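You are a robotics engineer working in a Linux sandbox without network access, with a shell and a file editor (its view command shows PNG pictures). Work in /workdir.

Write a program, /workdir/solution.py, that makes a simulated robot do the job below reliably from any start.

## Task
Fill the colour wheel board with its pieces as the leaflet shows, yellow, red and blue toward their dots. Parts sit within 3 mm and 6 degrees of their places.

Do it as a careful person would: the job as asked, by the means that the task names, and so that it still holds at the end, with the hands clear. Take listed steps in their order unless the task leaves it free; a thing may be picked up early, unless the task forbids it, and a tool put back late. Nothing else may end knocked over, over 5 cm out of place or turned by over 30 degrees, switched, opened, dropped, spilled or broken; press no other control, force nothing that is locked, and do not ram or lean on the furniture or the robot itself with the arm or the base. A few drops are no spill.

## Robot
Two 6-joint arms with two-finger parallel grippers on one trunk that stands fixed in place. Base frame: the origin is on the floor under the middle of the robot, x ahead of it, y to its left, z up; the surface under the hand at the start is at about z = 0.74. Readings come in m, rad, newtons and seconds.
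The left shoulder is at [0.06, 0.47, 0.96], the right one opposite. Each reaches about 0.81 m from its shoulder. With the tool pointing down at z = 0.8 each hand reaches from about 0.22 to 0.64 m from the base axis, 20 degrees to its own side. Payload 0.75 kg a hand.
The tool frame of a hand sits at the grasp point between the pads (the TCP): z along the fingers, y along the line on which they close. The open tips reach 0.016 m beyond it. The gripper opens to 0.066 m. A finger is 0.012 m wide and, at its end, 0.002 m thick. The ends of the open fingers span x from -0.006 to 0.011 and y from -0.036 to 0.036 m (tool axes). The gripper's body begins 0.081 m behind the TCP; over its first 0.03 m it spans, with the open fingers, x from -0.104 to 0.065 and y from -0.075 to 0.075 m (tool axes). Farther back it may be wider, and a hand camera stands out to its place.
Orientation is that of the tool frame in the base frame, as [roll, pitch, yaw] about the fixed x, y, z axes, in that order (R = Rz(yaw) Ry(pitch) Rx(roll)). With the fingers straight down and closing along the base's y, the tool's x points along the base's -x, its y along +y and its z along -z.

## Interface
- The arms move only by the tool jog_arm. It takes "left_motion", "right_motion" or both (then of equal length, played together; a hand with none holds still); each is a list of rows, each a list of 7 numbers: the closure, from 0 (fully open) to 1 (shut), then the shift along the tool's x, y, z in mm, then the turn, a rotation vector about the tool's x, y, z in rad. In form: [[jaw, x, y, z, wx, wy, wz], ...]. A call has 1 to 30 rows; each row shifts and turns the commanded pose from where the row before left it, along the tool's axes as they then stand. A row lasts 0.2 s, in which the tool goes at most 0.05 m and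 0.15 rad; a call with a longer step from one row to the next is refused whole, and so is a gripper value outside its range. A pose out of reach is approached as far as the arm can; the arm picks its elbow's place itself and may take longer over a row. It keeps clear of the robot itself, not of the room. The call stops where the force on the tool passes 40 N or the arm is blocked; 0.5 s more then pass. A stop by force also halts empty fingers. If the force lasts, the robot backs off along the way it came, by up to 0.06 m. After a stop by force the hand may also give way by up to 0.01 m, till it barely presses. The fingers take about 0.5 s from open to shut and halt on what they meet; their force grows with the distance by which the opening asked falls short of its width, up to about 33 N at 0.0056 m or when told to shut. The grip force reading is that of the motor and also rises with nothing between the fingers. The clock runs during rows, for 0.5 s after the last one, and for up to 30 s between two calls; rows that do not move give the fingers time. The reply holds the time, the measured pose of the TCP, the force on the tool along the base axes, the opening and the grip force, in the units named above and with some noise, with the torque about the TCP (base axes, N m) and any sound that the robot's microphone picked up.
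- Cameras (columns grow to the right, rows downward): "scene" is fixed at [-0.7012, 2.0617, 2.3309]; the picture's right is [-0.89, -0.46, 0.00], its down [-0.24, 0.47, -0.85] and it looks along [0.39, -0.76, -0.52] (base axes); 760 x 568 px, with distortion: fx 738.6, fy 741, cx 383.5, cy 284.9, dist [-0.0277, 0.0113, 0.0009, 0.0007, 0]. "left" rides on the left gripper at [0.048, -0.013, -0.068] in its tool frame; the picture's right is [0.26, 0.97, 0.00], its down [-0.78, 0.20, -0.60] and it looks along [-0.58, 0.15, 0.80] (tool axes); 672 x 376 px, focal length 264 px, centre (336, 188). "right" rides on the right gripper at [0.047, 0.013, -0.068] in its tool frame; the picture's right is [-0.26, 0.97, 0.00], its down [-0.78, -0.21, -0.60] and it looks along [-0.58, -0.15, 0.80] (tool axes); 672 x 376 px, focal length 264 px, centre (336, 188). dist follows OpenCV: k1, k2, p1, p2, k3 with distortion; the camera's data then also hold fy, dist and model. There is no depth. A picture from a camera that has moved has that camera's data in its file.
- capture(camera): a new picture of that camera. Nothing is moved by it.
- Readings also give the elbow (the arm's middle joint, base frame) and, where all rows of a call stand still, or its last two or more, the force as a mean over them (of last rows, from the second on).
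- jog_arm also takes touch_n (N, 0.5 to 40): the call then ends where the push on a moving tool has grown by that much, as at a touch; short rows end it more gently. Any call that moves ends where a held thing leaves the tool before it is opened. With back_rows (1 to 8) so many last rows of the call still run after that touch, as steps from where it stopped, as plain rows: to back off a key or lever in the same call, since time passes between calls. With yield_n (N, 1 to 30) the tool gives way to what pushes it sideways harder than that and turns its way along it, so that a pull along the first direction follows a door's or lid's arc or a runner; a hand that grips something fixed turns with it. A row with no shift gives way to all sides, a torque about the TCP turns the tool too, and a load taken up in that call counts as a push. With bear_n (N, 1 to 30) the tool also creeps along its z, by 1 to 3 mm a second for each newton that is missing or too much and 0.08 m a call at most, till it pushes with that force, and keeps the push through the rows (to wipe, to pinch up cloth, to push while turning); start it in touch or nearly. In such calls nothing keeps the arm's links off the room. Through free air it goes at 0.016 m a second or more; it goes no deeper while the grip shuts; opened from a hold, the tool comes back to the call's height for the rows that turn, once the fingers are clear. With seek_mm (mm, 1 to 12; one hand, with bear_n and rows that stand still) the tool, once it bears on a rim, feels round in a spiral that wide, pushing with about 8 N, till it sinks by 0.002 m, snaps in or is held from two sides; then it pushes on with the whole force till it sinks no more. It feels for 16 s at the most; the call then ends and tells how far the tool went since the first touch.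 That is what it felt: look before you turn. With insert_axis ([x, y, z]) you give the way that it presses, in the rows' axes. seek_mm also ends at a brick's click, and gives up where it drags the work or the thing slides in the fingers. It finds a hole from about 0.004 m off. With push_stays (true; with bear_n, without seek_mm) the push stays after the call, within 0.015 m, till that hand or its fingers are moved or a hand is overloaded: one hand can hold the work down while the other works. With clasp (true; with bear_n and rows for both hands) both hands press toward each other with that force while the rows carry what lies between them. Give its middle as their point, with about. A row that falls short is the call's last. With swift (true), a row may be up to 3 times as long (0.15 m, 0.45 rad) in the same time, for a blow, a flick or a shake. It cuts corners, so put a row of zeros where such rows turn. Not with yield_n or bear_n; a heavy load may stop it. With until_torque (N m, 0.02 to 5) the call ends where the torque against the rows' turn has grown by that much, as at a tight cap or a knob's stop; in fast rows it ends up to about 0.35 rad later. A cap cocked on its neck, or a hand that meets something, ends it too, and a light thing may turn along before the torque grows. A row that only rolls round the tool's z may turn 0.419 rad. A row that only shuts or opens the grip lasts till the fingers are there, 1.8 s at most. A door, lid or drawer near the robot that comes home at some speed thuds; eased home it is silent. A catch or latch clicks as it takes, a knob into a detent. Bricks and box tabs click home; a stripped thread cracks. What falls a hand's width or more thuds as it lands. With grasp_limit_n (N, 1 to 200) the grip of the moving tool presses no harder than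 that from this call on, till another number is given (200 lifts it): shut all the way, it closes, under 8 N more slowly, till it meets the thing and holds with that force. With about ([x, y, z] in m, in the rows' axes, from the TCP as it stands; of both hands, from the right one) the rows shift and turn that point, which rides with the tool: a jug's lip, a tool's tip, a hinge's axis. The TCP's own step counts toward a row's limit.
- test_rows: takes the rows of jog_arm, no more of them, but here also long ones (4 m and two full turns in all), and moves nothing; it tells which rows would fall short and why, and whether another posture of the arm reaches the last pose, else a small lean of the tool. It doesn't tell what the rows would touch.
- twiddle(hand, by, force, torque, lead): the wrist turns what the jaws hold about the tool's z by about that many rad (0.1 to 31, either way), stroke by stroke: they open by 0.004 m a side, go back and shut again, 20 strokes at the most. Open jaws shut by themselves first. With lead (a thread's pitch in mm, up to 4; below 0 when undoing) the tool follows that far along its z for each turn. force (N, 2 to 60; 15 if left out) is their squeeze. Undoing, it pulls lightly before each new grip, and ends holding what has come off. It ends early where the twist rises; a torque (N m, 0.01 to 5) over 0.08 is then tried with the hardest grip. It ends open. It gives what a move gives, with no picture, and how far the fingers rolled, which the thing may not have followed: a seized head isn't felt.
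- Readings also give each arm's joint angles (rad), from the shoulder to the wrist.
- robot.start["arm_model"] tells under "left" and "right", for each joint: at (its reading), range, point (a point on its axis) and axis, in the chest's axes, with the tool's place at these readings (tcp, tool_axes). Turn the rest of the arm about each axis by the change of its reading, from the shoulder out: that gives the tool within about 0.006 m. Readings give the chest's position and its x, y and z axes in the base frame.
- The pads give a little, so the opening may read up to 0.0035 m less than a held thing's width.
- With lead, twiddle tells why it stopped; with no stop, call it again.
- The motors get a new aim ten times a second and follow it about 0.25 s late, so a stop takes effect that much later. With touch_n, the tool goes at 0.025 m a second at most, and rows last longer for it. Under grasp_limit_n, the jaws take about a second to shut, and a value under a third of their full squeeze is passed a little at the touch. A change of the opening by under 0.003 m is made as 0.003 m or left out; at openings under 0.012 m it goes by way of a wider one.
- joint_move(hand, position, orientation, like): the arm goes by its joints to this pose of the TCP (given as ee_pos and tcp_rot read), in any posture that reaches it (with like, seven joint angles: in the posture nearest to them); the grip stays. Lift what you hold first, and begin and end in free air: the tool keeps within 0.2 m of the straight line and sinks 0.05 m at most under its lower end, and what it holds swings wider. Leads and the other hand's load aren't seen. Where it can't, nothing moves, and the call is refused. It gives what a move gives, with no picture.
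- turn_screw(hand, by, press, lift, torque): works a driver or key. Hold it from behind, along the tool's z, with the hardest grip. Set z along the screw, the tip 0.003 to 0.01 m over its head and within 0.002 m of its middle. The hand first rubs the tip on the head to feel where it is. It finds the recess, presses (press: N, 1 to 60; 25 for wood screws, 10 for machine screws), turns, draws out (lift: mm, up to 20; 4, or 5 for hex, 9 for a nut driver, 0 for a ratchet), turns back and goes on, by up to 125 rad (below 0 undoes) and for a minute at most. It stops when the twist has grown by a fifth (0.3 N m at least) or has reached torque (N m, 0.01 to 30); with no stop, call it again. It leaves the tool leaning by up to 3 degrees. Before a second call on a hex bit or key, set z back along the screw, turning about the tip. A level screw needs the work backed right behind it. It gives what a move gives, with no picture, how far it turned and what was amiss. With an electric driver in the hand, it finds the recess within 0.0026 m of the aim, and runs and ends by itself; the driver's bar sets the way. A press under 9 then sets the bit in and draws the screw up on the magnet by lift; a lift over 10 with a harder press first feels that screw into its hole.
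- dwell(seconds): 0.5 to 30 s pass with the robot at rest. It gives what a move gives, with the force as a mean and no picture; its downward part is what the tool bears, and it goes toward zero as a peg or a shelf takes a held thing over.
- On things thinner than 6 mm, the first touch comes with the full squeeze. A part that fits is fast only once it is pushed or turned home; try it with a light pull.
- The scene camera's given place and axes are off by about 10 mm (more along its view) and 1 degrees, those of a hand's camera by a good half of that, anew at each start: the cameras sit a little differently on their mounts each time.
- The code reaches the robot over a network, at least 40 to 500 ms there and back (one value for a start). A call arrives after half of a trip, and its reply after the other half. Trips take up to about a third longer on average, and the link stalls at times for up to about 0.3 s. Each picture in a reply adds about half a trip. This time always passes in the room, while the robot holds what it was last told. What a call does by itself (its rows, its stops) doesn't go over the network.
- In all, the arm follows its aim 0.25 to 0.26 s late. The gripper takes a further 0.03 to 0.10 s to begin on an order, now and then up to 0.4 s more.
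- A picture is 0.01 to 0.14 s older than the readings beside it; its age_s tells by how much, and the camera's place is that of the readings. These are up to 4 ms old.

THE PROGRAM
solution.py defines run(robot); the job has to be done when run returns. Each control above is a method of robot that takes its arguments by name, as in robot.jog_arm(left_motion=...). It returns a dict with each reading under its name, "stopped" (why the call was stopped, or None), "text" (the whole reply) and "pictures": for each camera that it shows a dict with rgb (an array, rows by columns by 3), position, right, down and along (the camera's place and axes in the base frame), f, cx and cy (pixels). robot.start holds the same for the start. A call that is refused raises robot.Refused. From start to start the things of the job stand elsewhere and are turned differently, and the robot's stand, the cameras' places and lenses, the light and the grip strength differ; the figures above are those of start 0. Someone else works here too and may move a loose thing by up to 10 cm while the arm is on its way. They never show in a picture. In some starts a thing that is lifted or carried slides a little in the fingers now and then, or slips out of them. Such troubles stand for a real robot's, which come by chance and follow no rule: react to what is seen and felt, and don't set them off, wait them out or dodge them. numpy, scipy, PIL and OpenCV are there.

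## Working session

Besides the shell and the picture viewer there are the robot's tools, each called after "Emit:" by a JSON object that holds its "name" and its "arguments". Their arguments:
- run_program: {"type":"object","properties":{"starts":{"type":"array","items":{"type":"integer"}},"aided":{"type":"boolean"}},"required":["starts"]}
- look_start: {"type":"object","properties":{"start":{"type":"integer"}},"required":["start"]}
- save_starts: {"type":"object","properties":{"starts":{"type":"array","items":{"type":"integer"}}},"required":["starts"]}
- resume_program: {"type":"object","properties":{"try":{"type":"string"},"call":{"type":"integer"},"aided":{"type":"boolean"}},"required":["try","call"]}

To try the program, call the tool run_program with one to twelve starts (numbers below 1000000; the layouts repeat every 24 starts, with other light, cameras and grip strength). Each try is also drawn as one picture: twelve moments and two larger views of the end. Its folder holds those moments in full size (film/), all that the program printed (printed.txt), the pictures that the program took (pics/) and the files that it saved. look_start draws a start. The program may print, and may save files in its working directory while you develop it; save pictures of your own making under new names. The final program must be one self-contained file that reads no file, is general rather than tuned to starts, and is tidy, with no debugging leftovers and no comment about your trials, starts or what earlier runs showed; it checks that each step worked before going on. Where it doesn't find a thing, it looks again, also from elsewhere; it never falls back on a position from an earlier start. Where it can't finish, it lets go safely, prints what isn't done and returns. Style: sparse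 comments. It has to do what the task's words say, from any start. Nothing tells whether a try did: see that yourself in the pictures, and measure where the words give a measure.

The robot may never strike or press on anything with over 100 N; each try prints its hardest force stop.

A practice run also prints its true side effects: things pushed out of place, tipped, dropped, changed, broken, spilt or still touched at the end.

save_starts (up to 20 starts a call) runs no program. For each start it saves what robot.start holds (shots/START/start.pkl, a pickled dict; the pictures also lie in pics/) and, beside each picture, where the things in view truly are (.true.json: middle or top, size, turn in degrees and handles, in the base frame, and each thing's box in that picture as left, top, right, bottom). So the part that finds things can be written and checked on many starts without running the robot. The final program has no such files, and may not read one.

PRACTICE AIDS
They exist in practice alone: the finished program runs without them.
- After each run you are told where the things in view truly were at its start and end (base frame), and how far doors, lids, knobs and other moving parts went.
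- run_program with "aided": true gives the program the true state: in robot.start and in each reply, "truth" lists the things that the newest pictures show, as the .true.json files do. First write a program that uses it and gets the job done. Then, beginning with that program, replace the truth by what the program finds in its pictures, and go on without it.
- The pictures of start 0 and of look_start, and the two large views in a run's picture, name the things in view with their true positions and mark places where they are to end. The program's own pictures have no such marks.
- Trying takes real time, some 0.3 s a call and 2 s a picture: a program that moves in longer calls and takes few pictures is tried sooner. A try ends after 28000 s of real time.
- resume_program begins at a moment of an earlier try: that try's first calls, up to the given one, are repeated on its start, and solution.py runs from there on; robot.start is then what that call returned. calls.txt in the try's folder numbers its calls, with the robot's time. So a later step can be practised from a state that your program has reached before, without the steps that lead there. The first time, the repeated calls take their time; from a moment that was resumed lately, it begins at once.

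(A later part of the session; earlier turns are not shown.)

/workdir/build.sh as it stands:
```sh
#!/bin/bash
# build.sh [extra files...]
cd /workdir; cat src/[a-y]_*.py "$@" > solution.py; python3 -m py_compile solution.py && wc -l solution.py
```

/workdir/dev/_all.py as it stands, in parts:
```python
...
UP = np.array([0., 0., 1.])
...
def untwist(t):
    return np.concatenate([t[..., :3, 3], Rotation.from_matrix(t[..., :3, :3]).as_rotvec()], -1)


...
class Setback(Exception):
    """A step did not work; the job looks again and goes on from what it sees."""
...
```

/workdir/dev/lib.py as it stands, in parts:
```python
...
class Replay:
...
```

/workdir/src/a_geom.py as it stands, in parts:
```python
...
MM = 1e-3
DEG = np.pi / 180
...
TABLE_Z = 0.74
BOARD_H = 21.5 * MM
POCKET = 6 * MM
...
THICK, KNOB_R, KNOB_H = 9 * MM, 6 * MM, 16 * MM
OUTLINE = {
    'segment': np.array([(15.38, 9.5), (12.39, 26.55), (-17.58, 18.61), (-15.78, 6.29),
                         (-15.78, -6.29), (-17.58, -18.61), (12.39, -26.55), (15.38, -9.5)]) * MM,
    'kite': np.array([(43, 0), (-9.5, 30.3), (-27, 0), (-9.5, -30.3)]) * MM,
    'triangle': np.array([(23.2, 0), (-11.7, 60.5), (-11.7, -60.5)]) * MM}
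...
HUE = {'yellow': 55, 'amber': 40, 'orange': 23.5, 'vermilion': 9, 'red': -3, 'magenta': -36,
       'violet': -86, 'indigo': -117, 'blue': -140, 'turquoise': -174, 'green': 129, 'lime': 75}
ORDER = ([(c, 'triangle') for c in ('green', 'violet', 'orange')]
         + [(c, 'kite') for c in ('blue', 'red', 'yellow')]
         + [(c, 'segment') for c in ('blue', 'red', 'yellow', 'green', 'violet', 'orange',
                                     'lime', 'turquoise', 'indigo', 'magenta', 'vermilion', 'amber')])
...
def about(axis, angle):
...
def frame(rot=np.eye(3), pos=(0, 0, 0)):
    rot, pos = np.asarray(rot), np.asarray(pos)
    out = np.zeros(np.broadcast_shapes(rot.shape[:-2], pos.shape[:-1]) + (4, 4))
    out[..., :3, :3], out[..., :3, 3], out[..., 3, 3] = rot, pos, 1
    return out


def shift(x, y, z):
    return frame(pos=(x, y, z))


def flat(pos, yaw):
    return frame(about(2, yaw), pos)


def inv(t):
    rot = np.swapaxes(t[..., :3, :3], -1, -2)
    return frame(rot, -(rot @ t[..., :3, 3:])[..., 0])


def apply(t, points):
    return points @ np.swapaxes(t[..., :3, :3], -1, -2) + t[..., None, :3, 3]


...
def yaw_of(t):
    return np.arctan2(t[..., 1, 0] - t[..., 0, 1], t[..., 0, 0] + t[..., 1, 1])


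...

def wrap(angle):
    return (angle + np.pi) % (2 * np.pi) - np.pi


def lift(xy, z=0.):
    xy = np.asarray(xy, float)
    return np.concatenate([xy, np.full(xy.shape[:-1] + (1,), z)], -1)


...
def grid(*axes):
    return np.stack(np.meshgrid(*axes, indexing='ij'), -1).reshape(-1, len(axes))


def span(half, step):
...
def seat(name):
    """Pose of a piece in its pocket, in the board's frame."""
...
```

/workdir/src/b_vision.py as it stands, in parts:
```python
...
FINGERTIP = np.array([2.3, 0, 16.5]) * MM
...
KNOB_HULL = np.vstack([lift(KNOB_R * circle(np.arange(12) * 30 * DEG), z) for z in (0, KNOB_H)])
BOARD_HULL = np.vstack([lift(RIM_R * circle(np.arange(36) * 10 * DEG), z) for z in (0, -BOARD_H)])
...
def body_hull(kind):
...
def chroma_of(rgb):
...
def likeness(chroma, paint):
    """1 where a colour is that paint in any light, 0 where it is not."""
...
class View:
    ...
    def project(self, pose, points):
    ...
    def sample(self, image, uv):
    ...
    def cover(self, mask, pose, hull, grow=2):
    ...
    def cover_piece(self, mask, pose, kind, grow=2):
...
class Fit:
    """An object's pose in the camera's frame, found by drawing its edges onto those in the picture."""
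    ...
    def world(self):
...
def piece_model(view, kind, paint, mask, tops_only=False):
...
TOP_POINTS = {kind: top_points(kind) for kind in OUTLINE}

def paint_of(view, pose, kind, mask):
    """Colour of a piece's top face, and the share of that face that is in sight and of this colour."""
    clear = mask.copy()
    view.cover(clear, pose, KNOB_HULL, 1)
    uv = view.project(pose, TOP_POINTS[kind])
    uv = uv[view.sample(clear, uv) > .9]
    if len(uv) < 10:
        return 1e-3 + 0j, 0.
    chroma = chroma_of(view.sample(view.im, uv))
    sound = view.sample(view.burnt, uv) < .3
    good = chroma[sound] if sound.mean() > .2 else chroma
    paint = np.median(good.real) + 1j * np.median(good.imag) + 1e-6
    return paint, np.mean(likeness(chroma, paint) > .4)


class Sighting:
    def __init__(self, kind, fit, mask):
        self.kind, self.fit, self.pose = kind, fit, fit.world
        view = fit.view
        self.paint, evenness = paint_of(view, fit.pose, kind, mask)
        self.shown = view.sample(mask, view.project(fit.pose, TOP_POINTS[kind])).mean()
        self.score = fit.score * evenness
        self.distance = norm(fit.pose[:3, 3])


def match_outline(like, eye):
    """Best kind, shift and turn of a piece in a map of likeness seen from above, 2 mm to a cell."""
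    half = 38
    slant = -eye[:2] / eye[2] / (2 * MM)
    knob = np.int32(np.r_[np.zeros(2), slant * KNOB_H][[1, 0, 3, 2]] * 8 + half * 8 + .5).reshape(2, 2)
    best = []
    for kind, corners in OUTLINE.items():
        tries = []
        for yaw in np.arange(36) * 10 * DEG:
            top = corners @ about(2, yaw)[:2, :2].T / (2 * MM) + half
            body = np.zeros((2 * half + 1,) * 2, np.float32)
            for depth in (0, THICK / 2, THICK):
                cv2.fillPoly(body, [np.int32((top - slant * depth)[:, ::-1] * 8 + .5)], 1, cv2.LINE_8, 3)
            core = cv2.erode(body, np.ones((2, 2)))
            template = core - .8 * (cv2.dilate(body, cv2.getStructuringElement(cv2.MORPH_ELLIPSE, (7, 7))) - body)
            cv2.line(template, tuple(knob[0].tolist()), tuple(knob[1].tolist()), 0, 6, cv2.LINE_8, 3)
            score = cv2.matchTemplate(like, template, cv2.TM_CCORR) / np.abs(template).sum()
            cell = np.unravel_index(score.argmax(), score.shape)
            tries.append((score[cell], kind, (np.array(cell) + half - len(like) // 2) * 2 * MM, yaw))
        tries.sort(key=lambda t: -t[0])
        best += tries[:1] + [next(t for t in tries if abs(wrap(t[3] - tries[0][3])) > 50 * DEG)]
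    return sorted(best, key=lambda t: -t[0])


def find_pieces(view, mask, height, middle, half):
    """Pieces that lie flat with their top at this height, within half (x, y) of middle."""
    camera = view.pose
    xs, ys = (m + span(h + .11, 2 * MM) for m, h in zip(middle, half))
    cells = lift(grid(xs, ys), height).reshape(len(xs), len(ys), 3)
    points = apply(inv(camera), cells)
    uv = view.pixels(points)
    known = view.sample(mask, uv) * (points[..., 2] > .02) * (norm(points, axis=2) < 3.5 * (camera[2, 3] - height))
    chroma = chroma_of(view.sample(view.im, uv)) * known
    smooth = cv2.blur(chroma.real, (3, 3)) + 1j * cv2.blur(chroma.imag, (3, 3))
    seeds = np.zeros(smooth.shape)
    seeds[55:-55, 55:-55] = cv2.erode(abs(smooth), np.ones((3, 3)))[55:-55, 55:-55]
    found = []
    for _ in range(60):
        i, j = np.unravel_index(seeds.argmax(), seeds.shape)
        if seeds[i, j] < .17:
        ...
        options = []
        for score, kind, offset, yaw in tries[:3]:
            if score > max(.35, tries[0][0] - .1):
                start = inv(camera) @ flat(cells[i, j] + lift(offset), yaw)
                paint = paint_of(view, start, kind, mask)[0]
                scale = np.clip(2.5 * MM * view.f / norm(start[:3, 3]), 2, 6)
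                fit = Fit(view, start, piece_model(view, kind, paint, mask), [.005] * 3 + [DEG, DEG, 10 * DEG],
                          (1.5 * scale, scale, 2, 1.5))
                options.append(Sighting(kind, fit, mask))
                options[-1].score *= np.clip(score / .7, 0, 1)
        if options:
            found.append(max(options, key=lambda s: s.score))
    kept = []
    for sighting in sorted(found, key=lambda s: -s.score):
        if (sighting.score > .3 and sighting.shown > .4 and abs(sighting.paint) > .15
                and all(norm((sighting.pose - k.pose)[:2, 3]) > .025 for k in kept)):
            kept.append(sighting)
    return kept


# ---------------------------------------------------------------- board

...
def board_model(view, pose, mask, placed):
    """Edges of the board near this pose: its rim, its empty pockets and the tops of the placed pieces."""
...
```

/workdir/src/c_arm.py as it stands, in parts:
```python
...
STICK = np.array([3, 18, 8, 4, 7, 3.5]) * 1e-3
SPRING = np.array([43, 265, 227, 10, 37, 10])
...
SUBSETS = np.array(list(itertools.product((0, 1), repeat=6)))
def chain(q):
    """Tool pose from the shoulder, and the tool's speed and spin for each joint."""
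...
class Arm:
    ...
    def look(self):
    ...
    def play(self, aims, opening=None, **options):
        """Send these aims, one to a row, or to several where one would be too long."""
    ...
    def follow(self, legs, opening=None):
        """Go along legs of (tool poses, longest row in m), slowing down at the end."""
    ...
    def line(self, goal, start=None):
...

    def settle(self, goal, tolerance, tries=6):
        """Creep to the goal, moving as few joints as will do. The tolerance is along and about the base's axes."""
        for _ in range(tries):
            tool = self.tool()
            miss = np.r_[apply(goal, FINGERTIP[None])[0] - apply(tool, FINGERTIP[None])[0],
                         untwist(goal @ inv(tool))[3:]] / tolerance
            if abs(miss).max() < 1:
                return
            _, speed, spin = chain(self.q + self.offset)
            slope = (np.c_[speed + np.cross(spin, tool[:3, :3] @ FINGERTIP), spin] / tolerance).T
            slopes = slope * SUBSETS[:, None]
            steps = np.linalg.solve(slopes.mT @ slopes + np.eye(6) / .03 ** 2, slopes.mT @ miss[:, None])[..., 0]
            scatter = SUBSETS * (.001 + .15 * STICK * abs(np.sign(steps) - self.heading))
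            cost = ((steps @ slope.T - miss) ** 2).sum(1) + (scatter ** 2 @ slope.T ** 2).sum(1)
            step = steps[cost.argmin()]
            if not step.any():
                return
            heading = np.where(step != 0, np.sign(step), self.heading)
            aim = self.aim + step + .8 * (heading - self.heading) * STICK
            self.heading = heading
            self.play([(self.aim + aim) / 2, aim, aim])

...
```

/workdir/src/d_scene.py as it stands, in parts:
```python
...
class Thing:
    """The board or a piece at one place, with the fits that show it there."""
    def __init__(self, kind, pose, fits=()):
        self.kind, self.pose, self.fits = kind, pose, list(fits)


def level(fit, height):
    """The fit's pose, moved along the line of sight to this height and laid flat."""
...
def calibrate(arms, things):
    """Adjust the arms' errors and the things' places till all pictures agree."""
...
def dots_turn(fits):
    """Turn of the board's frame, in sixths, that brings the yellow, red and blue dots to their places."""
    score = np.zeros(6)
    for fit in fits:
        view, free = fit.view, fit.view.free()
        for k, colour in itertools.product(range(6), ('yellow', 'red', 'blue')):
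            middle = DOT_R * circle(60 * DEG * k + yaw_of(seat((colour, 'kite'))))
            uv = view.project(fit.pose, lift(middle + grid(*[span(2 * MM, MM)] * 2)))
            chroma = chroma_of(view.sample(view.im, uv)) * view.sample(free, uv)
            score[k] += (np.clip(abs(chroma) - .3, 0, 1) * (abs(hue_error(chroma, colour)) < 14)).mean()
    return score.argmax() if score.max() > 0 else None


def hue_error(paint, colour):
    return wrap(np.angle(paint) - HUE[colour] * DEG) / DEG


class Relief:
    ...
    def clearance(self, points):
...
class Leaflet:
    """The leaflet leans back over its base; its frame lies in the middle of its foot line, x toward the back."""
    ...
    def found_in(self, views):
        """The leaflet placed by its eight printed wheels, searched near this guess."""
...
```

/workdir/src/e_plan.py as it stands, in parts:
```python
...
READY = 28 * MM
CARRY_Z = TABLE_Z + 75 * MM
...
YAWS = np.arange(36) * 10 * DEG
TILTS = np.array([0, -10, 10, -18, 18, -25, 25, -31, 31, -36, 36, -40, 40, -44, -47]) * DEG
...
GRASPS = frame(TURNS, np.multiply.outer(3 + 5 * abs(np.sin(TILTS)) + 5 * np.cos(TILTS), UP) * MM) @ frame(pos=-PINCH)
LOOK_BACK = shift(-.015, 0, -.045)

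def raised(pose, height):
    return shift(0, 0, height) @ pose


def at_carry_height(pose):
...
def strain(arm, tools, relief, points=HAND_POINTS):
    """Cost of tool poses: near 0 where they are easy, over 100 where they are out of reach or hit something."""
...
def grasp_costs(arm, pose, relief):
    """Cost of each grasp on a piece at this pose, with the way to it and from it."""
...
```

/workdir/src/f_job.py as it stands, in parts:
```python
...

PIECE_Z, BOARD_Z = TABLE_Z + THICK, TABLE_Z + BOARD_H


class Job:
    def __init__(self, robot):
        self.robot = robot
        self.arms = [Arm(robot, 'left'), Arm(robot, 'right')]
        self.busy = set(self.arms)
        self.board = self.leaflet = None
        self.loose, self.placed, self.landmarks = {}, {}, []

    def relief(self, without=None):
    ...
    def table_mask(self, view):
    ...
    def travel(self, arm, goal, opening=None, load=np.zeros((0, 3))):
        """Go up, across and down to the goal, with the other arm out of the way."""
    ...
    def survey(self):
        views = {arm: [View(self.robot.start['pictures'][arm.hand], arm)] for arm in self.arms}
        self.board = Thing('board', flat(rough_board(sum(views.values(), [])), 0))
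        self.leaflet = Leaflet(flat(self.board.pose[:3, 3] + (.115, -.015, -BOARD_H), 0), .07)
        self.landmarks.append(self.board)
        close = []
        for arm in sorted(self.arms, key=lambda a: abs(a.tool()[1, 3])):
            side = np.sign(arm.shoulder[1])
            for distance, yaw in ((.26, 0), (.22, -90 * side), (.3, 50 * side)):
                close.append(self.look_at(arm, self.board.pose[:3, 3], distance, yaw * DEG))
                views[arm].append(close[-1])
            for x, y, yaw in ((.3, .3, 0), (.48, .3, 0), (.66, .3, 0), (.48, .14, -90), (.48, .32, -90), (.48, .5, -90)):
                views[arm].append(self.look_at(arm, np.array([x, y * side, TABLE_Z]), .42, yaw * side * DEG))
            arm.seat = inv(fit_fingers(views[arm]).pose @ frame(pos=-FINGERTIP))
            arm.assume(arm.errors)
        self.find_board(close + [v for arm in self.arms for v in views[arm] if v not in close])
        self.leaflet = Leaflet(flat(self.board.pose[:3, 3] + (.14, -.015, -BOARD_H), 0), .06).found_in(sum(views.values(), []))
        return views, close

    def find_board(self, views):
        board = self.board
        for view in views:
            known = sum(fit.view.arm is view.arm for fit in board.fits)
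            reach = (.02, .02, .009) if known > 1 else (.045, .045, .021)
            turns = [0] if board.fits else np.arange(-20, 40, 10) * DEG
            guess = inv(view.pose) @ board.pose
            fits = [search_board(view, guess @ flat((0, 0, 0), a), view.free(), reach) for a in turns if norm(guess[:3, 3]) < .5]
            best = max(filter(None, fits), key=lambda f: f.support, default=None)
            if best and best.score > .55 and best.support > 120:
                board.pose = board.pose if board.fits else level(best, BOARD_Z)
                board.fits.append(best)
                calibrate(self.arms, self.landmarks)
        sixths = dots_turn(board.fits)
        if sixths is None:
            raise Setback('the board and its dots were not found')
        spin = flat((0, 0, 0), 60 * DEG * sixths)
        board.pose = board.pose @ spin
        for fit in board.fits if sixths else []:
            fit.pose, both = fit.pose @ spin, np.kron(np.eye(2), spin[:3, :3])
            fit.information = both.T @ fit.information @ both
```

View /workdir/v/a.png

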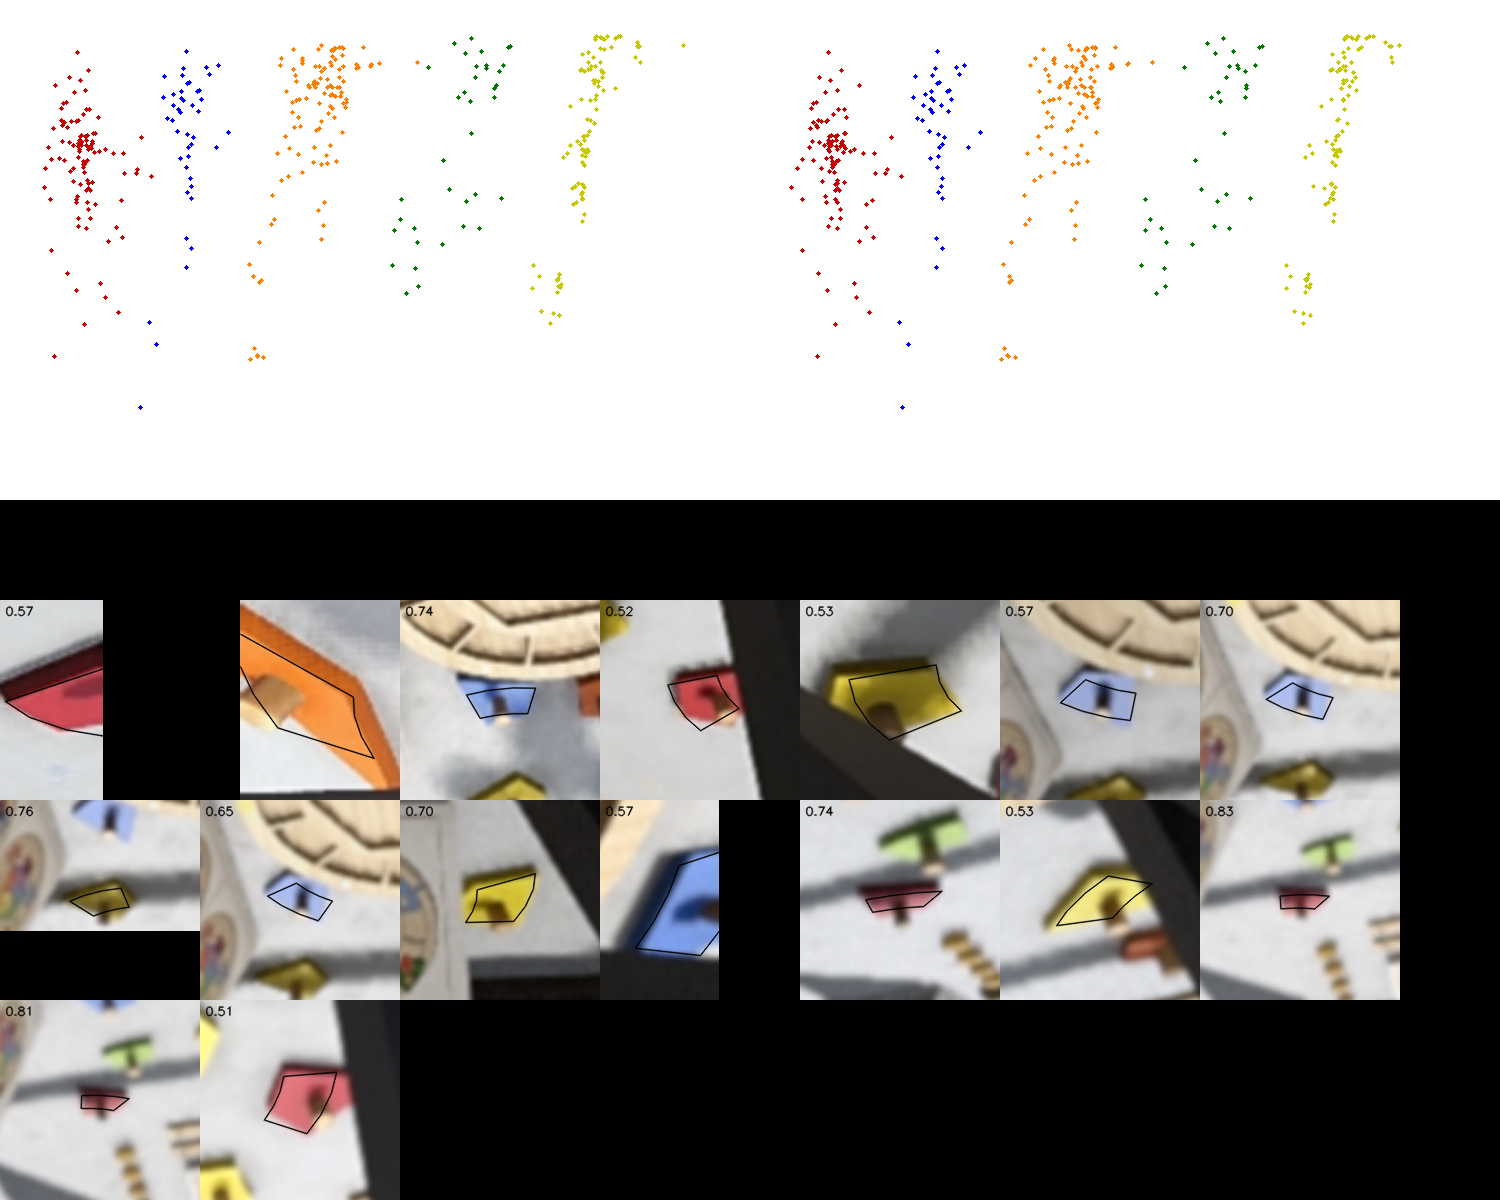

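```bash
cd /workdir && python3 - <<'E'
s=open('src/b_vision.py').read()
a=s.index("def paint_of(");b=s.index("def match_outline")
s=s[:a]+'''def paint_of(view, pose, kind, mask):
    """Colour of a piece's top face, the share of that face that is of this colour, and its brightness."""
    clear = mask.copy()
    view.cover(clear, pose, KNOB_HULL, 1)
    uv = view.project(pose, TOP_POINTS[kind])
    uv = uv[view.sample(clear, uv) > .9]
    if len(uv) < 10:
        return 1e-3 + 0j, 0., 0.
    rgb = view.sample(view.im, uv)
    chroma = chroma_of(rgb)
    sound = view.sample(view.burnt, uv) < .3
    good = chroma[sound] if sound.mean() > .2 else chroma
    paint = np.median(good.real) + 1j * np.median(good.imag) + 1e-6
    return paint, np.mean(likeness(chroma, paint) > .4), np.median(rgb.max(1))


class Sighting:
    """A piece in one picture. score tells how well its outline fits, weight how far it is to be trusted."""

    def __init__(self, kind, fit, mask, shape=1.):
        self.kind, self.fit, view = kind, fit, fit.view
        self.paint, evenness, brightness = paint_of(view, fit.pose, kind, mask)
        self.hue = np.angle(self.paint) / DEG
        # Warm paints look redder in the shade.
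        self.hue += .04 * (200 - brightness) * np.exp(-((self.hue - 30) / 30) ** 2)
        self.shown = view.sample(mask, view.project(fit.pose, TOP_POINTS[kind])).mean()
        self.score = fit.score * evenness * shape
        uv = view.project(fit.pose, lift(grid(*[span(2 * MM, 2 * MM)] * 2), KNOB_H))
        knob = chroma_of(view.sample(view.im, uv)).mean()
        wooden = abs(knob - .2 * np.exp(35j * DEG)) < .22 and view.sample(mask, uv).mean() > .5
        knobbed = np.clip((abs(knob - self.paint) - .06) / .1, 0, 1) if wooden else .15
        painted = .15 if abs(self.hue - 37) < 13 and abs(self.paint) < .38 else 1
        eye = inv(fit.pose)[:3, 3]
        self.weight = self.score ** 2 * self.shown * knobbed * painted * min(1, 1.3 * eye[2] / norm(eye))


'''+s[b:]
s=s.replace("""                options.append(Sighting(kind, fit, mask))
                options[-1].score *= np.clip(score / .7, 0, 1)
""","""                options.append(Sighting(kind, fit, mask, min(score / .7, 1)))
""")
s=s.replace("< 3.5 * (camera[2, 3] - height))","< 2.6 * (camera[2, 3] - height))")
s=s.replace("all(norm((sighting.pose - k.pose)[:2, 3]) > .025 for k in kept)","all(apart(sighting.fit.world, k.fit.world) > .025 for k in kept)")
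open('src/b_vision.py','w').write(s)
s=open('src/a_geom.py').read()
s=s.replace("def wrap(","def apart(a, b):\n    return norm((a - b)[..., :2, 3], axis=-1)\n\n\ndef wrap(")
open('src/a_geom.py','w').write(s)
s=open('src/d_scene.py').read()
s=s.replace("(abs(hue_error(chroma, colour)) < 14)","(hue_gap(np.angle(chroma) / DEG, HUE[colour]) < 14)")
s=s.replace("""def hue_error(paint, colour):
    return wrap(np.angle(paint) - HUE[colour] * DEG) / DEG
""",'''def hue_gap(a, b):
    return abs(wrap((a - b) * DEG)) / DEG


def name_pieces(sightings, names):
    """Gather sightings by place, and give the names to those places that suit their shapes and hues best."""
    groups = []
    for sighting in sorted(sightings, key=lambda s: -s.weight):
        pose = level(sighting.fit, PIECE_Z)
        for first, members in groups:
            if apart(first, pose) < .022:
                members.append(sighting)
                break
        else:
            groups.append((pose, [sighting]))
    found = []
    for _, members in groups:
        kind = max(OUTLINE, key=lambda k: sum(s.weight for s in members if s.kind == k))
        members = [s for s in members if s.kind == kind and s.weight > .03]
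        if sum(s.weight for s in members) > .3:
            pose = level(members[0].fit, PIECE_Z)
            piece = Thing(kind, pose, [s.fit for s in members if s.weight > .25
                                       and abs(wrap(yaw_of(s.fit.world) - yaw_of(pose))) < 15 * DEG])
            piece.hue = np.angle(sum(s.weight * abs(s.paint) ** 2 * np.exp(1j * s.hue * DEG) for s in members)) / DEG
            found.append((piece, sum(s.weight for s in members)))
    cost = np.array([[(hue_gap(piece.hue, HUE[colour]) / 6) ** 2 + 99 * (piece.kind != kind) - 4 * min(weight, 1.5)
                      for piece, weight in found] + [6] * len(names) for colour, kind in names])
    return {names[i]: found[j][0] for i, j in zip(*linear_sum_assignment(cost)) if j < len(found)}
''')
s=s.replace("self.kind, self.pose, self.fits = kind, pose, list(fits)","self.kind, self.pose, self.fits, self.hue = kind, pose, list(fits), None")
open('src/d_scene.py','w').write(s)
s=open('src/a_geom.py').read()
s=s.replace("OUTLINE = {","PIECE_Z, BOARD_Z = TABLE_Z + THICK, TABLE_Z + BOARD_H\nOUTLINE = {")
open('src/a_geom.py','w').write(s)
s=open('src/f_job.py').read()
s=s.replace("PIECE_Z, BOARD_Z = TABLE_Z + THICK, TABLE_Z + BOARD_H\n\n\n","")
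a=s.index("        self.find_board(close");b=s.index("    def find_board")
s=s[:a]+'''        views = close + [view for arm in self.arms for view in views[arm] if view not in close]
        self.find_board(views)
        self.leaflet = Leaflet(flat(self.board.pose[:3, 3] + (.14, -.015, -BOARD_H), 0), .06).found_in(views)
        self.loose = name_pieces([s for view in views for s in self.pieces_in(view)], ORDER)
        self.landmarks += self.loose.values()
        calibrate(self.arms, self.landmarks)
        ground = [apply(p.pose, lift(OUTLINE[p.kind])) for p in self.loose.values()] + [apply(self.board.pose, BOARD_HULL)]
        self.ground = cv2.convexHull(np.float32(np.vstack(ground)[:, :2]))

    def pieces_in(self, view, middle=(.5, 0), half=(.33, .7)):
        return find_pieces(view, self.table_mask(view), PIECE_Z, middle, half)

'''+s[b:]+'''
    def plan(self, name, relay=True):
        """Arm, grasp and goal for a piece's next move: its pocket, or a free spot from which that is in reach."""
        relief, pose, pocket = self.relief(name), self.loose[name].pose, self.board.pose @ seat(name)
        picks = np.array([grasp_costs(arm, pose, relief) for arm in self.arms])
        puts = np.array([np.maximum(grasp_costs(arm, pocket, relief), strain(arm, pocket @ ENTRY[name[1]] @ GRASPS, relief))
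                         for arm in self.arms]) + .5 * (TILTS / (25 * DEG)) ** 2
        first, goal = picks + puts, None
        cost = first.min()
        if cost > (puts.min() + 2.5 if relay else 50):
            rim = apply(flat((0, 0, 0), YAWS), grown(name[1], 7 * MM))
            for spot in lift(grid(.45 + span(.24, .03), span(.39, .03)), PIECE_Z):
                if cv2.pointPolygonTest(self.ground, tuple(spot[:2]), True) < .012:
                    continue
                free = relief.clearance(spot + rim) > .004
                if free.any() and norm(spot[:2] - np.array([arm.shoulder[:2] for arm in self.arms]), axis=1).min() < .62:
                    here = np.array([grasp_costs(arm, frame(pos=spot), relief) for arm in self.arms])
                    for k in np.flatnonzero(free):
                        via = np.roll(here, -k, 1)
                        total = (picks + via).min() + (via + puts).min() + 1.5
                        if total < cost:
                            cost, first, goal = total, picks + via, flat(spot, YAWS[k])
        if first.min() > 100:
            raise Setback('no grasp is in reach')
        side, *grasp = np.unravel_index(first.argmin(), first.shape)
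        self.why = cost, TILTS[grasp[1]] / DEG
        return self.arms[side], GRASPS[tuple(grasp)], goal
'''
open('src/f_job.py','w').write(s)
s=open('src/e_plan.py').read()
s=s.replace("""

def raised(""","""

def tipped(kind, offset, angle):
    \"\"\"A piece's pose beside its seat, shifted outward by offset, with its outer edge lower by this angle.\"\"\"
    pose = frame(about(1, angle), (offset, 0, 0))
    return shift(0, 0, POCKET / 2 - THICK - apply(pose, body_hull(kind))[:, 2].min()) @ pose


ENTRY = {'segment': tipped('segment', 4 * MM, -7 * DEG), 'kite': tipped('kite', -2.5 * MM, 4 * DEG),
         'triangle': tipped('triangle', -3 * MM, 2 * DEG)}


def grown(kind, margin):
    \"\"\"Points over a piece and this margin around it.\"\"\"
    points = grid(span(.07, .007), span(.07, .007))
    corners = np.float32(OUTLINE[kind] / MM)
    return lift(points[[cv2.pointPolygonTest(corners, tuple(p), True) > -margin / MM for p in points / MM]])


def raised(""")
open('src/e_plan.py','w').write(s)
E
cat > dev/t12.py <<'E'
from lib import *
for run in sys.argv[1:]:
    t=time.time();f=Replay(run);j=Job(f);j.survey();t1=time.time()
    E=np.array([np.r_[(p.pose[:2,3]-f.truth[' '.join(n)]['centre'][:2])*1000,wrap(yaw_of(p.pose)-(f.truth[' '.join(n)]['yaw']+90)*DEG)/DEG,hue_gap(p.hue,HUE[n[0]])] for n,p in j.loose.items() if n[1]=='segment'])
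    print(run,round(t1-t),len(j.loose),'mean',E.mean(0),'max',abs(E).max(0),j.board.pose[:2,3],yaw_of(j.board.pose)/DEG);o=[]
    for n in ORDER:
        t=time.time();a,g,goal=j.plan(n);s=f'{n[0][:3]}{n[1][0]}:{a.hand[0]}{j.why[1]:.0f}/{j.why[0]:.1f}'
        if goal is not None:
            j.loose[n].pose=goal;a,g,goal=j.plan(n,False);s+=f'>{a.hand[0]}{j.why[1]:.0f}/{j.why[0]:.1f}({time.time()-t:.0f}s)'
        o.append(s);j.placed[n]=Thing(n[1],seat(n));del j.loose[n]
    print('  ',' '.join(o),flush=True)
E
export OMP_NUM_THREADS=1; python3 dev/t12.py 011_start{0,3,5} & python3 dev/t12.py 011_start{12,17,22}; wait
```

```text
011_start0 42 18 mean [-5.54 -0.51 -0.1   1.44] max [6.58 1.71 1.9  2.94] [ 0.44 -0.1 ] 0.044433049589735776
   gret:r0/0.3 viot:r0/0.2 orat:r0/0.2 bluk:l-18/2.2>r0/0.2(1s) redk:l0/2.1>r10/0.6(2s) yelk:l0/2.1>r10/0.6(2s) blus:r0/0.2 reds:r0/0.2 yels:l0/2.0>r-10/0.4(2s) gres:r18/1.0 vios:r10/0.5 oras:r-25/2.2 lims:r-18/1.0 turs:l-18/1.0 inds:l-18/1.0 mags:r0/0.2 vers:r10/0.4 ambs:l0/1.7>r0/0.2(3s)
011_start12 42 18 mean [-0.42  7.96  1.4   1.51] max [12.17 13.23  2.02  4.94] [0.49 0.06] 1.3190760589179742
   gret:r18/4.2>l-25/2.1(2s) viot:r25/3.0 orat:r0/3.7>l25/2.2(2s) bluk:l0/0.2 redk:l-10/0.5 yelk:l-18/1.0 blus:l31/3.6 reds:r10/0.4 yels:l-25/2.3 gres:r-18/4.2>l-25/2.1(3s) vios:r-18/1.0 oras:l36/3.9 lims:l18/1.5 turs:l0/0.3 inds:l-10/0.4 mags:r10/0.5 vers:r-18/1.0 ambs:l36/4.8
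011_start17 38 18 mean [-7.19 -0.22 -0.07  1.13] max [9.08 2.13 1.8  3.12] [0.44 0.1 ] 0.16297377153274206
   gret:r10/1.8>l0/0.2(2s) viot:r-25/1.9 orat:r25/2.2 bluk:l0/0.2 redk:l0/0.2 yelk:l0/0.2 blus:r0/1.7>l0/0.2(3s) reds:r-10/0.4 yels:l10/0.6 gres:r10/1.8>l0/0.2(3s) vios:r-18/1.1 oras:l-18/1.0 lims:l0/0.2 turs:l10/0.5 inds:l0/0.2 mags:l0/0.2 vers:r-18/1.0 ambs:l18/1.0
011_start3 45 18 mean [4.1  0.77 0.36 1.61] max [7.25 2.43 1.22 4.49] [ 0.5  -0.05] 0.25784700805872246
   gret:r-25/1.8 viot:r10/0.5 orat:r10/0.5 bluk:l-25/2.4 redk:l10/2.4>r-10/0.4(3s) yelk:l-18/3.2>r18/1.2(3s) blus:r-18/1.2 reds:r0/0.2 yels:l0/4.4>r-31/2.9(3s) gres:r0/3.3>l-25/1.8(4s) vios:r0/0.2 oras:l0/1.9>r-10/0.4(4s) lims:l-36/4.3 turs:l-18/1.0 inds:l-10/0.4 mags:r0/0.3 vers:r18/1.1 ambs:l0/2.9>r-18/1.4(5s)
011_start22 38 18 mean [-1.41  0.95  0.77  1.65] max [7.84 2.34 1.74 4.18] [0.39 0.05] 0.7399878999147012
   gret:r-25/2.0 viot:r-10/0.4 orat:r-10/0.4 bluk:l10/0.5 redk:l0/0.2 yelk:l0/0.2 blus:r25/2.2 reds:r0/0.2 yels:l-10/0.4 gres:r-10/1.8>l0/0.2(3s) vios:l0/0.2 oras:l-18/1.3 lims:l0/0.2 turs:l10/1.1 inds:l0/0.2 mags:r0/0.2 vers:r0/0.2 ambs:l-18/1.0
011_start5 41 18 mean [-1.18 -3.04 -0.06  0.85] max [2.99 4.98 1.07 1.94] [0.49 0.05] -0.15639214422929842
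   gret:r10/2.5>l10/0.9(2s) viot:r18/2.3>l0/0.2(2s) orat:r0/3.3>l-25/1.8(2s) bluk:l0/0.4 redk:l-10/0.7 yelk:l36/4.4 blus:l0/0.2 reds:r-10/0.4 yels:l31/4.0 gres:r0/1.9>l-10/0.4(3s) vios:r-18/1.0 oras:l0/3.2>r-25/1.7(3s) lims:l-18/1.2 turs:l0/0.2 inds:l0/0.2 mags:r-10/0.4 vers:r10/0.8 ambs:l-36/3.9
```

```bash
cd /workdir && python3 - <<'E'
s=open('src/c_arm.py').read()
a=s.index("    def settle(")
s=s[:a]+'''    def miss(self, goal):
        """How far the fingertips are from the goal, along and about the base's axes."""
        tool = self.tool()
        return np.r_[(apply(goal, FINGERTIP[None]) - apply(tool, FINGERTIP[None]))[0], untwist(goal @ inv(tool))[3:]]

    def slope(self):
        _, speed, spin = chain(self.q + self.offset)
        return np.c_[speed + np.cross(spin, self.tool()[:3, :3] @ FINGERTIP), spin].T

    def creep(self, miss, tolerance, force=np.zeros(3), rows=2):
        """A short move by those joints that do it most surely, ending with this extra force on the fingertips."""
        slope, miss = self.slope() / tolerance[:, None], miss / tolerance
        slopes = slope * SUBSETS[:, None]
        steps = np.linalg.solve(slopes.mT @ slopes + np.eye(6) / .05 ** 2, slopes.mT @ miss[:, None])[..., 0]
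        scatter = SUBSETS * (.001 + .15 * STICK * abs(np.sign(steps) - self.heading))
        cost = ((steps @ slope.T - miss) ** 2).sum(1) + (scatter ** 2 @ slope.T ** 2).sum(1)
        step = steps[cost.argmin()]
        heading = np.where(step != 0, np.sign(step), self.heading)
        start = self.aim + .85 * (heading - self.heading) * STICK
        end = start + step + force @ self.slope()[:3] / SPRING
        self.heading = heading
        self.play(np.vstack([np.linspace(start, end, rows + 1)[1:], end]))

    def settle(self, goal, tolerance, tries=6):
        for _ in range(tries):
            miss = self.miss(goal)
            if (abs(miss) < tolerance).all():
                return
            self.creep(miss, tolerance)

    def relax(self):
        """Take back whatever the aim pushes with."""
        self.heading = np.zeros(6)
        self.play([(self.aim + self.q + self.droop) / 2, self.q + self.droop])

    def grip(self, opening, **options):
        self.play([self.aim], opening, **options)
'''
open('src/c_arm.py','w').write(s)
s=open('src/e_plan.py').read()
a=s.index("def tipped(");b=s.index("def grown")
s=s[:a]+'''def tipped(kind, offset, angle, depth):
    """A pose beside a piece's seat: shifted outward, outer edge down by the angle, lowest corner at this depth."""
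    pose = frame(about(1, angle), (offset, 0, 0))
    return shift(0, 0, POCKET - depth - THICK - apply(pose, body_hull(kind))[:, 2].min()) @ pose


ENTRY = {'segment': tipped('segment', 3.5 * MM, -7 * DEG, 3 * MM), 'kite': tipped('kite', -2.5 * MM, 5 * DEG, 1.5 * MM),
         'triangle': tipped('triangle', -1.5 * MM, 2 * DEG, 3 * MM)}


'''+s[b:]
open('src/e_plan.py','w').write(s)
s=open('src/b_vision.py').read()
a=s.index("# ---------------------------------------------------------------- board")
s=s[:a].rstrip()+'''


def fit_held(view, kind, guess):
    """The piece in the fingers; guess is its pose in the tool's frame."""
    mask, start = view.free(), inv(view.arm.mount) @ guess
    across = guess[1, :3]
    along = np.cross(across, UP)
    axes = np.array([across, along, np.cross(along, across)])
    motion = np.block([[axes, np.cross(8 * MM * UP, axes)], [np.zeros((3, 3)), axes]])
    motion /= np.array([.15 * MM, MM, .7 * MM, .7 * DEG, .25 * DEG, 2 * DEG])[:, None]
    model = piece_model(view, kind, paint_of(view, start, kind, mask)[0], mask)
    return Sighting(kind, Fit(view, start, model, motion.T @ motion, (12, 9, 6, 4, 3, 2.5, 2.5)), mask)


'''+s[a:]
open('src/b_vision.py','w').write(s)
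s=open('src/f_job.py').read()
s=s.replace("class Job:","""COARSE = np.array([1.5 * MM] * 3 + [1.5 * DEG] * 3)
FINE = np.array([.5 * MM] * 2 + [MM] + [DEG] * 2 + [.4 * DEG])


class Job:""")
s+='''
    def pick(self, name, arm, grasp):
        """Take a piece by its knob. Returns its pose in the tool's frame."""
        piece = self.loose[name]
        self.travel(arm, piece.pose @ grasp @ LOOK_BACK, READY)
        view = arm.look()
        seen = [s for s in self.pieces_in(view, piece.pose[:2, 3], (.03, .03))
                if s.kind == piece.kind and hue_gap(s.hue, piece.hue) < 12]
        if not seen:
            raise Setback('it is not where it was')
        fit = max(seen, key=lambda s: s.score).fit
        note('pick', fit, (level(fit, PIECE_Z) - piece.pose)[:2, 3] * 1e3, (fit.world[2, 3] - PIECE_Z) * 1e3)
        piece.fits.append(fit)
        calibrate(self.arms, self.landmarks)
        pose = level(fit, PIECE_Z)
        arm.follow([(arm.line(raised(pose @ grasp, 2.5 * MM)), .012)])
        arm.settle(pose @ grasp, COARSE, 3)
        held = inv(arm.tool()) @ pose
        arm.grip(0)
        if not 6 * MM < arm.width < 14 * MM:
            raise Setback('the fingers missed the knob')
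        held[1, 3] -= apply(held, 8 * MM * UP[None])[0, 1]
        del self.loose[name]
        arm.follow([(arm.line(raised(arm.tool(), CARRY_Z - PIECE_Z)), .02)])
        return self.held_in(arm.look(), name, held)

    def held_in(self, view, name, held):
        sighting = fit_held(view, name[1], held)
        note('held', sighting.fit, untwist(inv(held) @ view.arm.mount @ sighting.fit.pose) * (1e3, 1e3, 1e3, 57, 57, 57), view.width)
        return view.arm.mount @ sighting.fit.pose

    def board_in(self, view, name=None, held=None):
        mask, guess = view.free(), inv(view.pose) @ self.board.pose
        if name:
            view.cover_piece(mask, inv(view.arm.mount) @ held, name[1], 4)
        fit = Fit(view, guess, board_model(view, guess, mask, self.placed), [3 * MM] * 2 + [MM] + [.2 * DEG] * 2 + [DEG],
                  (8, 6, 4, 3, 2, 2))
        note('board', fit, untwist(inv(guess) @ fit.pose) * (1e3, 1e3, 1e3, 57, 57, 57))
        return fit

    def insert(self, name, arm, held):
        kind, pocket = name[1], seat(name)
        load = apply(held, body_hull(kind))
        self.travel(arm, at_carry_height(self.board.pose @ pocket @ ENTRY[kind]) @ inv(held), load=load)
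        for height in (12 * MM, 6.5 * MM):
            view = arm.look()
            held = self.held_in(view, name, held)
            fit = self.board_in(view, name, held)
            place = fit.world @ pocket
            goal = raised(place @ ENTRY[kind], height) @ inv(held)
            if height > .01:
                arm.follow([(arm.line(goal), .012)])
            arm.settle(goal, FINE * (3 if height > .01 else 1))
        state = lambda tag: note(tag, None, untwist(inv(place) @ arm.tool() @ held) * (1e3, 1e3, 1e3, 57, 57, 57))
        state('above')
        push = -np.sign(ENTRY[kind][0, 3]) * place[:3, 0]
        arm.creep(arm.miss(place @ ENTRY[kind] @ inv(held)), FINE, rows=4)
        state('entry')
        arm.creep(np.r_[abs(ENTRY[kind][0, 3]) * push, 0, 0, 0], FINE * (1, 1, 1, 2, 2, 1), 1.5 * push, 4)
        state('slid')
        arm.creep(arm.miss(place @ inv(held)), FINE, -2 * UP, 5)
        state('level')
        view = arm.look()
        note('seen', None, untwist(inv(self.board_in(view, name, held).world @ pocket) @ arm.tool() @ self.held_in(view, name, held)) * (1e3, 1e3, 1e3, 57, 57, 57))
        arm.relax()
        state('relax')
        arm.grip(READY)
        self.placed[name] = Thing(kind, pocket)
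        arm.follow([(arm.line(place @ inv(held) @ LOOK_BACK), .015)])
        view = arm.look()
        fit = self.board_in(view)
        mask, start = view.free(), fit.pose @ pocket
        piece = Fit(view, start, piece_model(view, kind, paint_of(view, start, kind, mask)[0], mask), [2 * MM] * 3 + [2 * DEG] * 3, (8, 6, 4, 3, 2, 2))
        note('after', piece, untwist(inv(start) @ piece.pose) * (1e3, 1e3, 1e3, 57, 57, 57))
        self.board = Thing('board', level(fit, BOARD_Z), [fit])
        self.landmarks.append(self.board)

    def put_down(self, name, arm, held, goal):
        self.travel(arm, raised(goal, 8 * MM) @ inv(held), load=apply(held, body_hull(name[1])))
        arm.creep(arm.miss(goal @ inv(held)), COARSE, -2 * UP, 4)
        note('down', None, untwist(inv(goal) @ arm.tool() @ held) * (1e3, 1e3, 1e3, 57, 57, 57))
        pose = arm.tool() @ held
        arm.relax()
        arm.grip(READY)
        return Thing(name[1], flat(lift(pose[:2, 3], PIECE_Z), yaw_of(pose)))

    def place(self, name):
        relay = True
        while name not in self.placed:
            arm, grasp, goal = self.plan(name, relay)
            note(str(name), None, arm.hand, self.why, goal is not None)
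            hue = self.loose[name].hue
            held = self.pick(name, arm, grasp)
            if goal is None:
                self.insert(name, arm, held)
            else:
                self.loose[name] = self.put_down(name, arm, held, goal)
                self.loose[name].hue, relay = hue, False
                self.landmarks.append(self.loose[name])
'''
open('src/f_job.py','w').write(s)
E
cat > dev/x_main.py <<'E'

def run(robot):
    job = Job(robot); job.survey()
    for name in ORDER:
        job.place(name)
        t = robot.truth.get(' '.join(name)); note('truth', None, t and (t['centre'], t['yaw'], t['tilt']))
E
cat >> dev/z_log.py <<'E'
_NOTES = open('notes.txt', 'w')
def note(tag, fit=None, *a):
    k = len(REC.log) - 1
    s = f'{k} {tag} ' + (f'{fit.score:.2f}/{fit.count} ' if fit else '') + ' '.join(str(np.round(x, 1)) if isinstance(x, np.ndarray) else f'{x:.4g}' if isinstance(x, float) else str(x) for x in a)
    print(s, file=_NOTES, flush=True)
E
sed -i 's/self.why = cost, TILTS\[grasp\[1\]\] \/ DEG/self.why = np.array([cost, TILTS[grasp[1]] \/ DEG, grasp[0] * 10])/' src/f_job.py
./build.sh dev/x_main.py dev/z_log.py
```

```text
1257 solution.py
```

Emit:
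{"name": "run_program", "arguments": {"starts": [0,22], "aided": true}}

```text
start 0: the program ran to its end; ended at 1077 s after 578 calls; force stops 0; side effects: none; picture: runs/012_start0/film.png
truly, at the start (base frame, m): yellow segment middle [0.341, 0.282, 0.752], turned 23.0 degrees; amber segment middle [0.29, 0.178, 0.753], turned 89.0 degrees; orange segment middle [0.425, 0.08, 0.752], turned 87.0 degrees; vermilion segment middle [0.315, -0.532, 0.753], turned 128.0 degrees; red segment middle [0.633, -0.383, 0.752], turned 105.0 degrees; magenta segment middle [0.339, -0.263, 0.753], turned -25.0 degrees; violet segment middle [0.281, -0.434, 0.752], turned 145.0 degrees; indigo segment middle [0.316, 0.343, 0.753], turned 170.0 degrees; blue segment middle [0.428, -0.258, 0.752], turned -168.0 degrees; turquoise segment middle [0.413, 0.196, 0.753], turned -111.0 degrees; green segment middle [0.462, -0.567, 0.752], turned -51.0 degrees; lime segment middle [0.331, 0.029, 0.753], turned 31.0 degrees; yellow kite middle [0.519, 0.2, 0.752], turned -87.0 degrees; red kite middle [0.476, 0.3, 0.752], turned 103.0 degrees; blue kite middle [0.506, 0.057, 0.752], turned -137.0 degrees; orange triangle middle [0.519, -0.424, 0.752], turned 4.0 degrees
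truly, at the end (base frame, m): yellow segment middle [0.539, -0.097, 0.775], turned -95.0 degrees; amber segment middle [0.53, -0.138, 0.776], turned -132.0 degrees; orange segment middle [0.49, -0.179, 0.775], turned -150.0 degrees; vermilion segment middle [0.445, -0.193, 0.769], turned 180.0 degrees; red segment middle [0.398, -0.18, 0.768], turned 150.0 degrees; magenta segment middle [0.364, -0.146, 0.769], turned 120.0 degrees; violet segment middle [0.352, -0.1, 0.768], turned 90.0 degrees; indigo segment middle [0.365, -0.053, 0.769], turned 60.0 degrees; blue segment middle [0.398, -0.02, 0.768], turned 30.0 degrees; turquoise segment middle [0.445, -0.007, 0.769], turned 0.0 degrees; green segment middle [0.492, -0.019, 0.768], turned -30.0 degrees; lime segment middle [0.525, -0.053, 0.769], turned -60.0 degrees; yellow kite middle [0.478, -0.097, 0.768], turned -90.0 degrees; red kite middle [0.426, -0.128, 0.768], turned 150.0 degrees; blue kite middle [0.426, -0.068, 0.772], turned 30.0 degrees; orange triangle middle [0.47, -0.143, 0.768], turned -150.0 degrees
truly, parts that move: teal mailer left inner wall turns from 90 (shut) to 0 (open) degrees: 0 at the start, 0 to 0 on the way, 0 at the end
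calls 579 sim 1076.3 real 1343 cpu 75

start 22: the program ran to its end; ended at 986 s after 519 calls; force stops 0; side effects: none; picture: runs/012_start22/film.png
truly, at the start (base frame, m): yellow segment middle [0.508, 0.479, 0.752], turned -95.0 degrees; amber segment middle [0.252, 0.248, 0.753], turned 24.0 degrees; orange segment middle [0.462, 0.184, 0.752], turned -91.0 degrees; vermilion segment middle [0.297, -0.206, 0.753], turned 13.0 degrees; red segment middle [0.411, -0.136, 0.752], turned -83.0 degrees; magenta segment middle [0.325, -0.126, 0.753], turned -52.0 degrees; violet segment middle [0.245, -0.045, 0.752], turned -51.0 degrees; indigo segment middle [0.401, 0.319, 0.753], turned 64.0 degrees; blue segment middle [0.409, -0.46, 0.752], turned 168.0 degrees; turquoise segment middle [0.224, 0.486, 0.753], turned 51.0 degrees; green segment middle [0.33, -0.386, 0.752], turned 86.0 degrees; lime segment middle [0.281, 0.145, 0.753], turned -129.0 degrees; yellow kite middle [0.489, 0.342, 0.752], turned -102.0 degrees; red kite middle [0.421, 0.43, 0.752], turned 83.0 degrees; blue kite middle [0.308, 0.432, 0.752], turned -179.0 degrees; orange triangle middle [0.496, -0.353, 0.752], turned -21.0 degrees
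truly, at the end (base frame, m): yellow segment middle [0.488, 0.05, 0.768], turned -90.0 degrees; amber segment middle [0.476, 0.004, 0.769], turned -120.0 degrees; orange segment middle [0.441, -0.03, 0.768], turned -150.0 degrees; vermilion segment middle [0.395, -0.043, 0.769], turned 180.0 degrees; red segment middle [0.349, -0.031, 0.768], turned 150.0 degrees; magenta segment middle [0.315, 0.003, 0.769], turned 120.0 degrees; violet segment middle [0.302, 0.05, 0.768], turned 90.0 degrees; indigo segment middle [0.315, 0.097, 0.769], turned 60.0 degrees; blue segment middle [0.348, 0.131, 0.768], turned 30.0 degrees; turquoise segment middle [0.395, 0.143, 0.769], turned 0.0 degrees; green segment middle [0.442, 0.13, 0.768], turned -30.0 degrees; lime segment middle [0.476, 0.096, 0.769], turned -60.0 degrees; yellow kite middle [0.432, 0.05, 0.768], turned -91.0 degrees; red kite middle [0.377, 0.018, 0.768], turned 150.0 degrees; blue kite middle [0.377, 0.081, 0.768], turned 30.0 degrees; orange triangle middle [0.422, 0.003, 0.768], turned -150.0 degrees
calls 520 sim 985.4 real 1221 cpu 61
```

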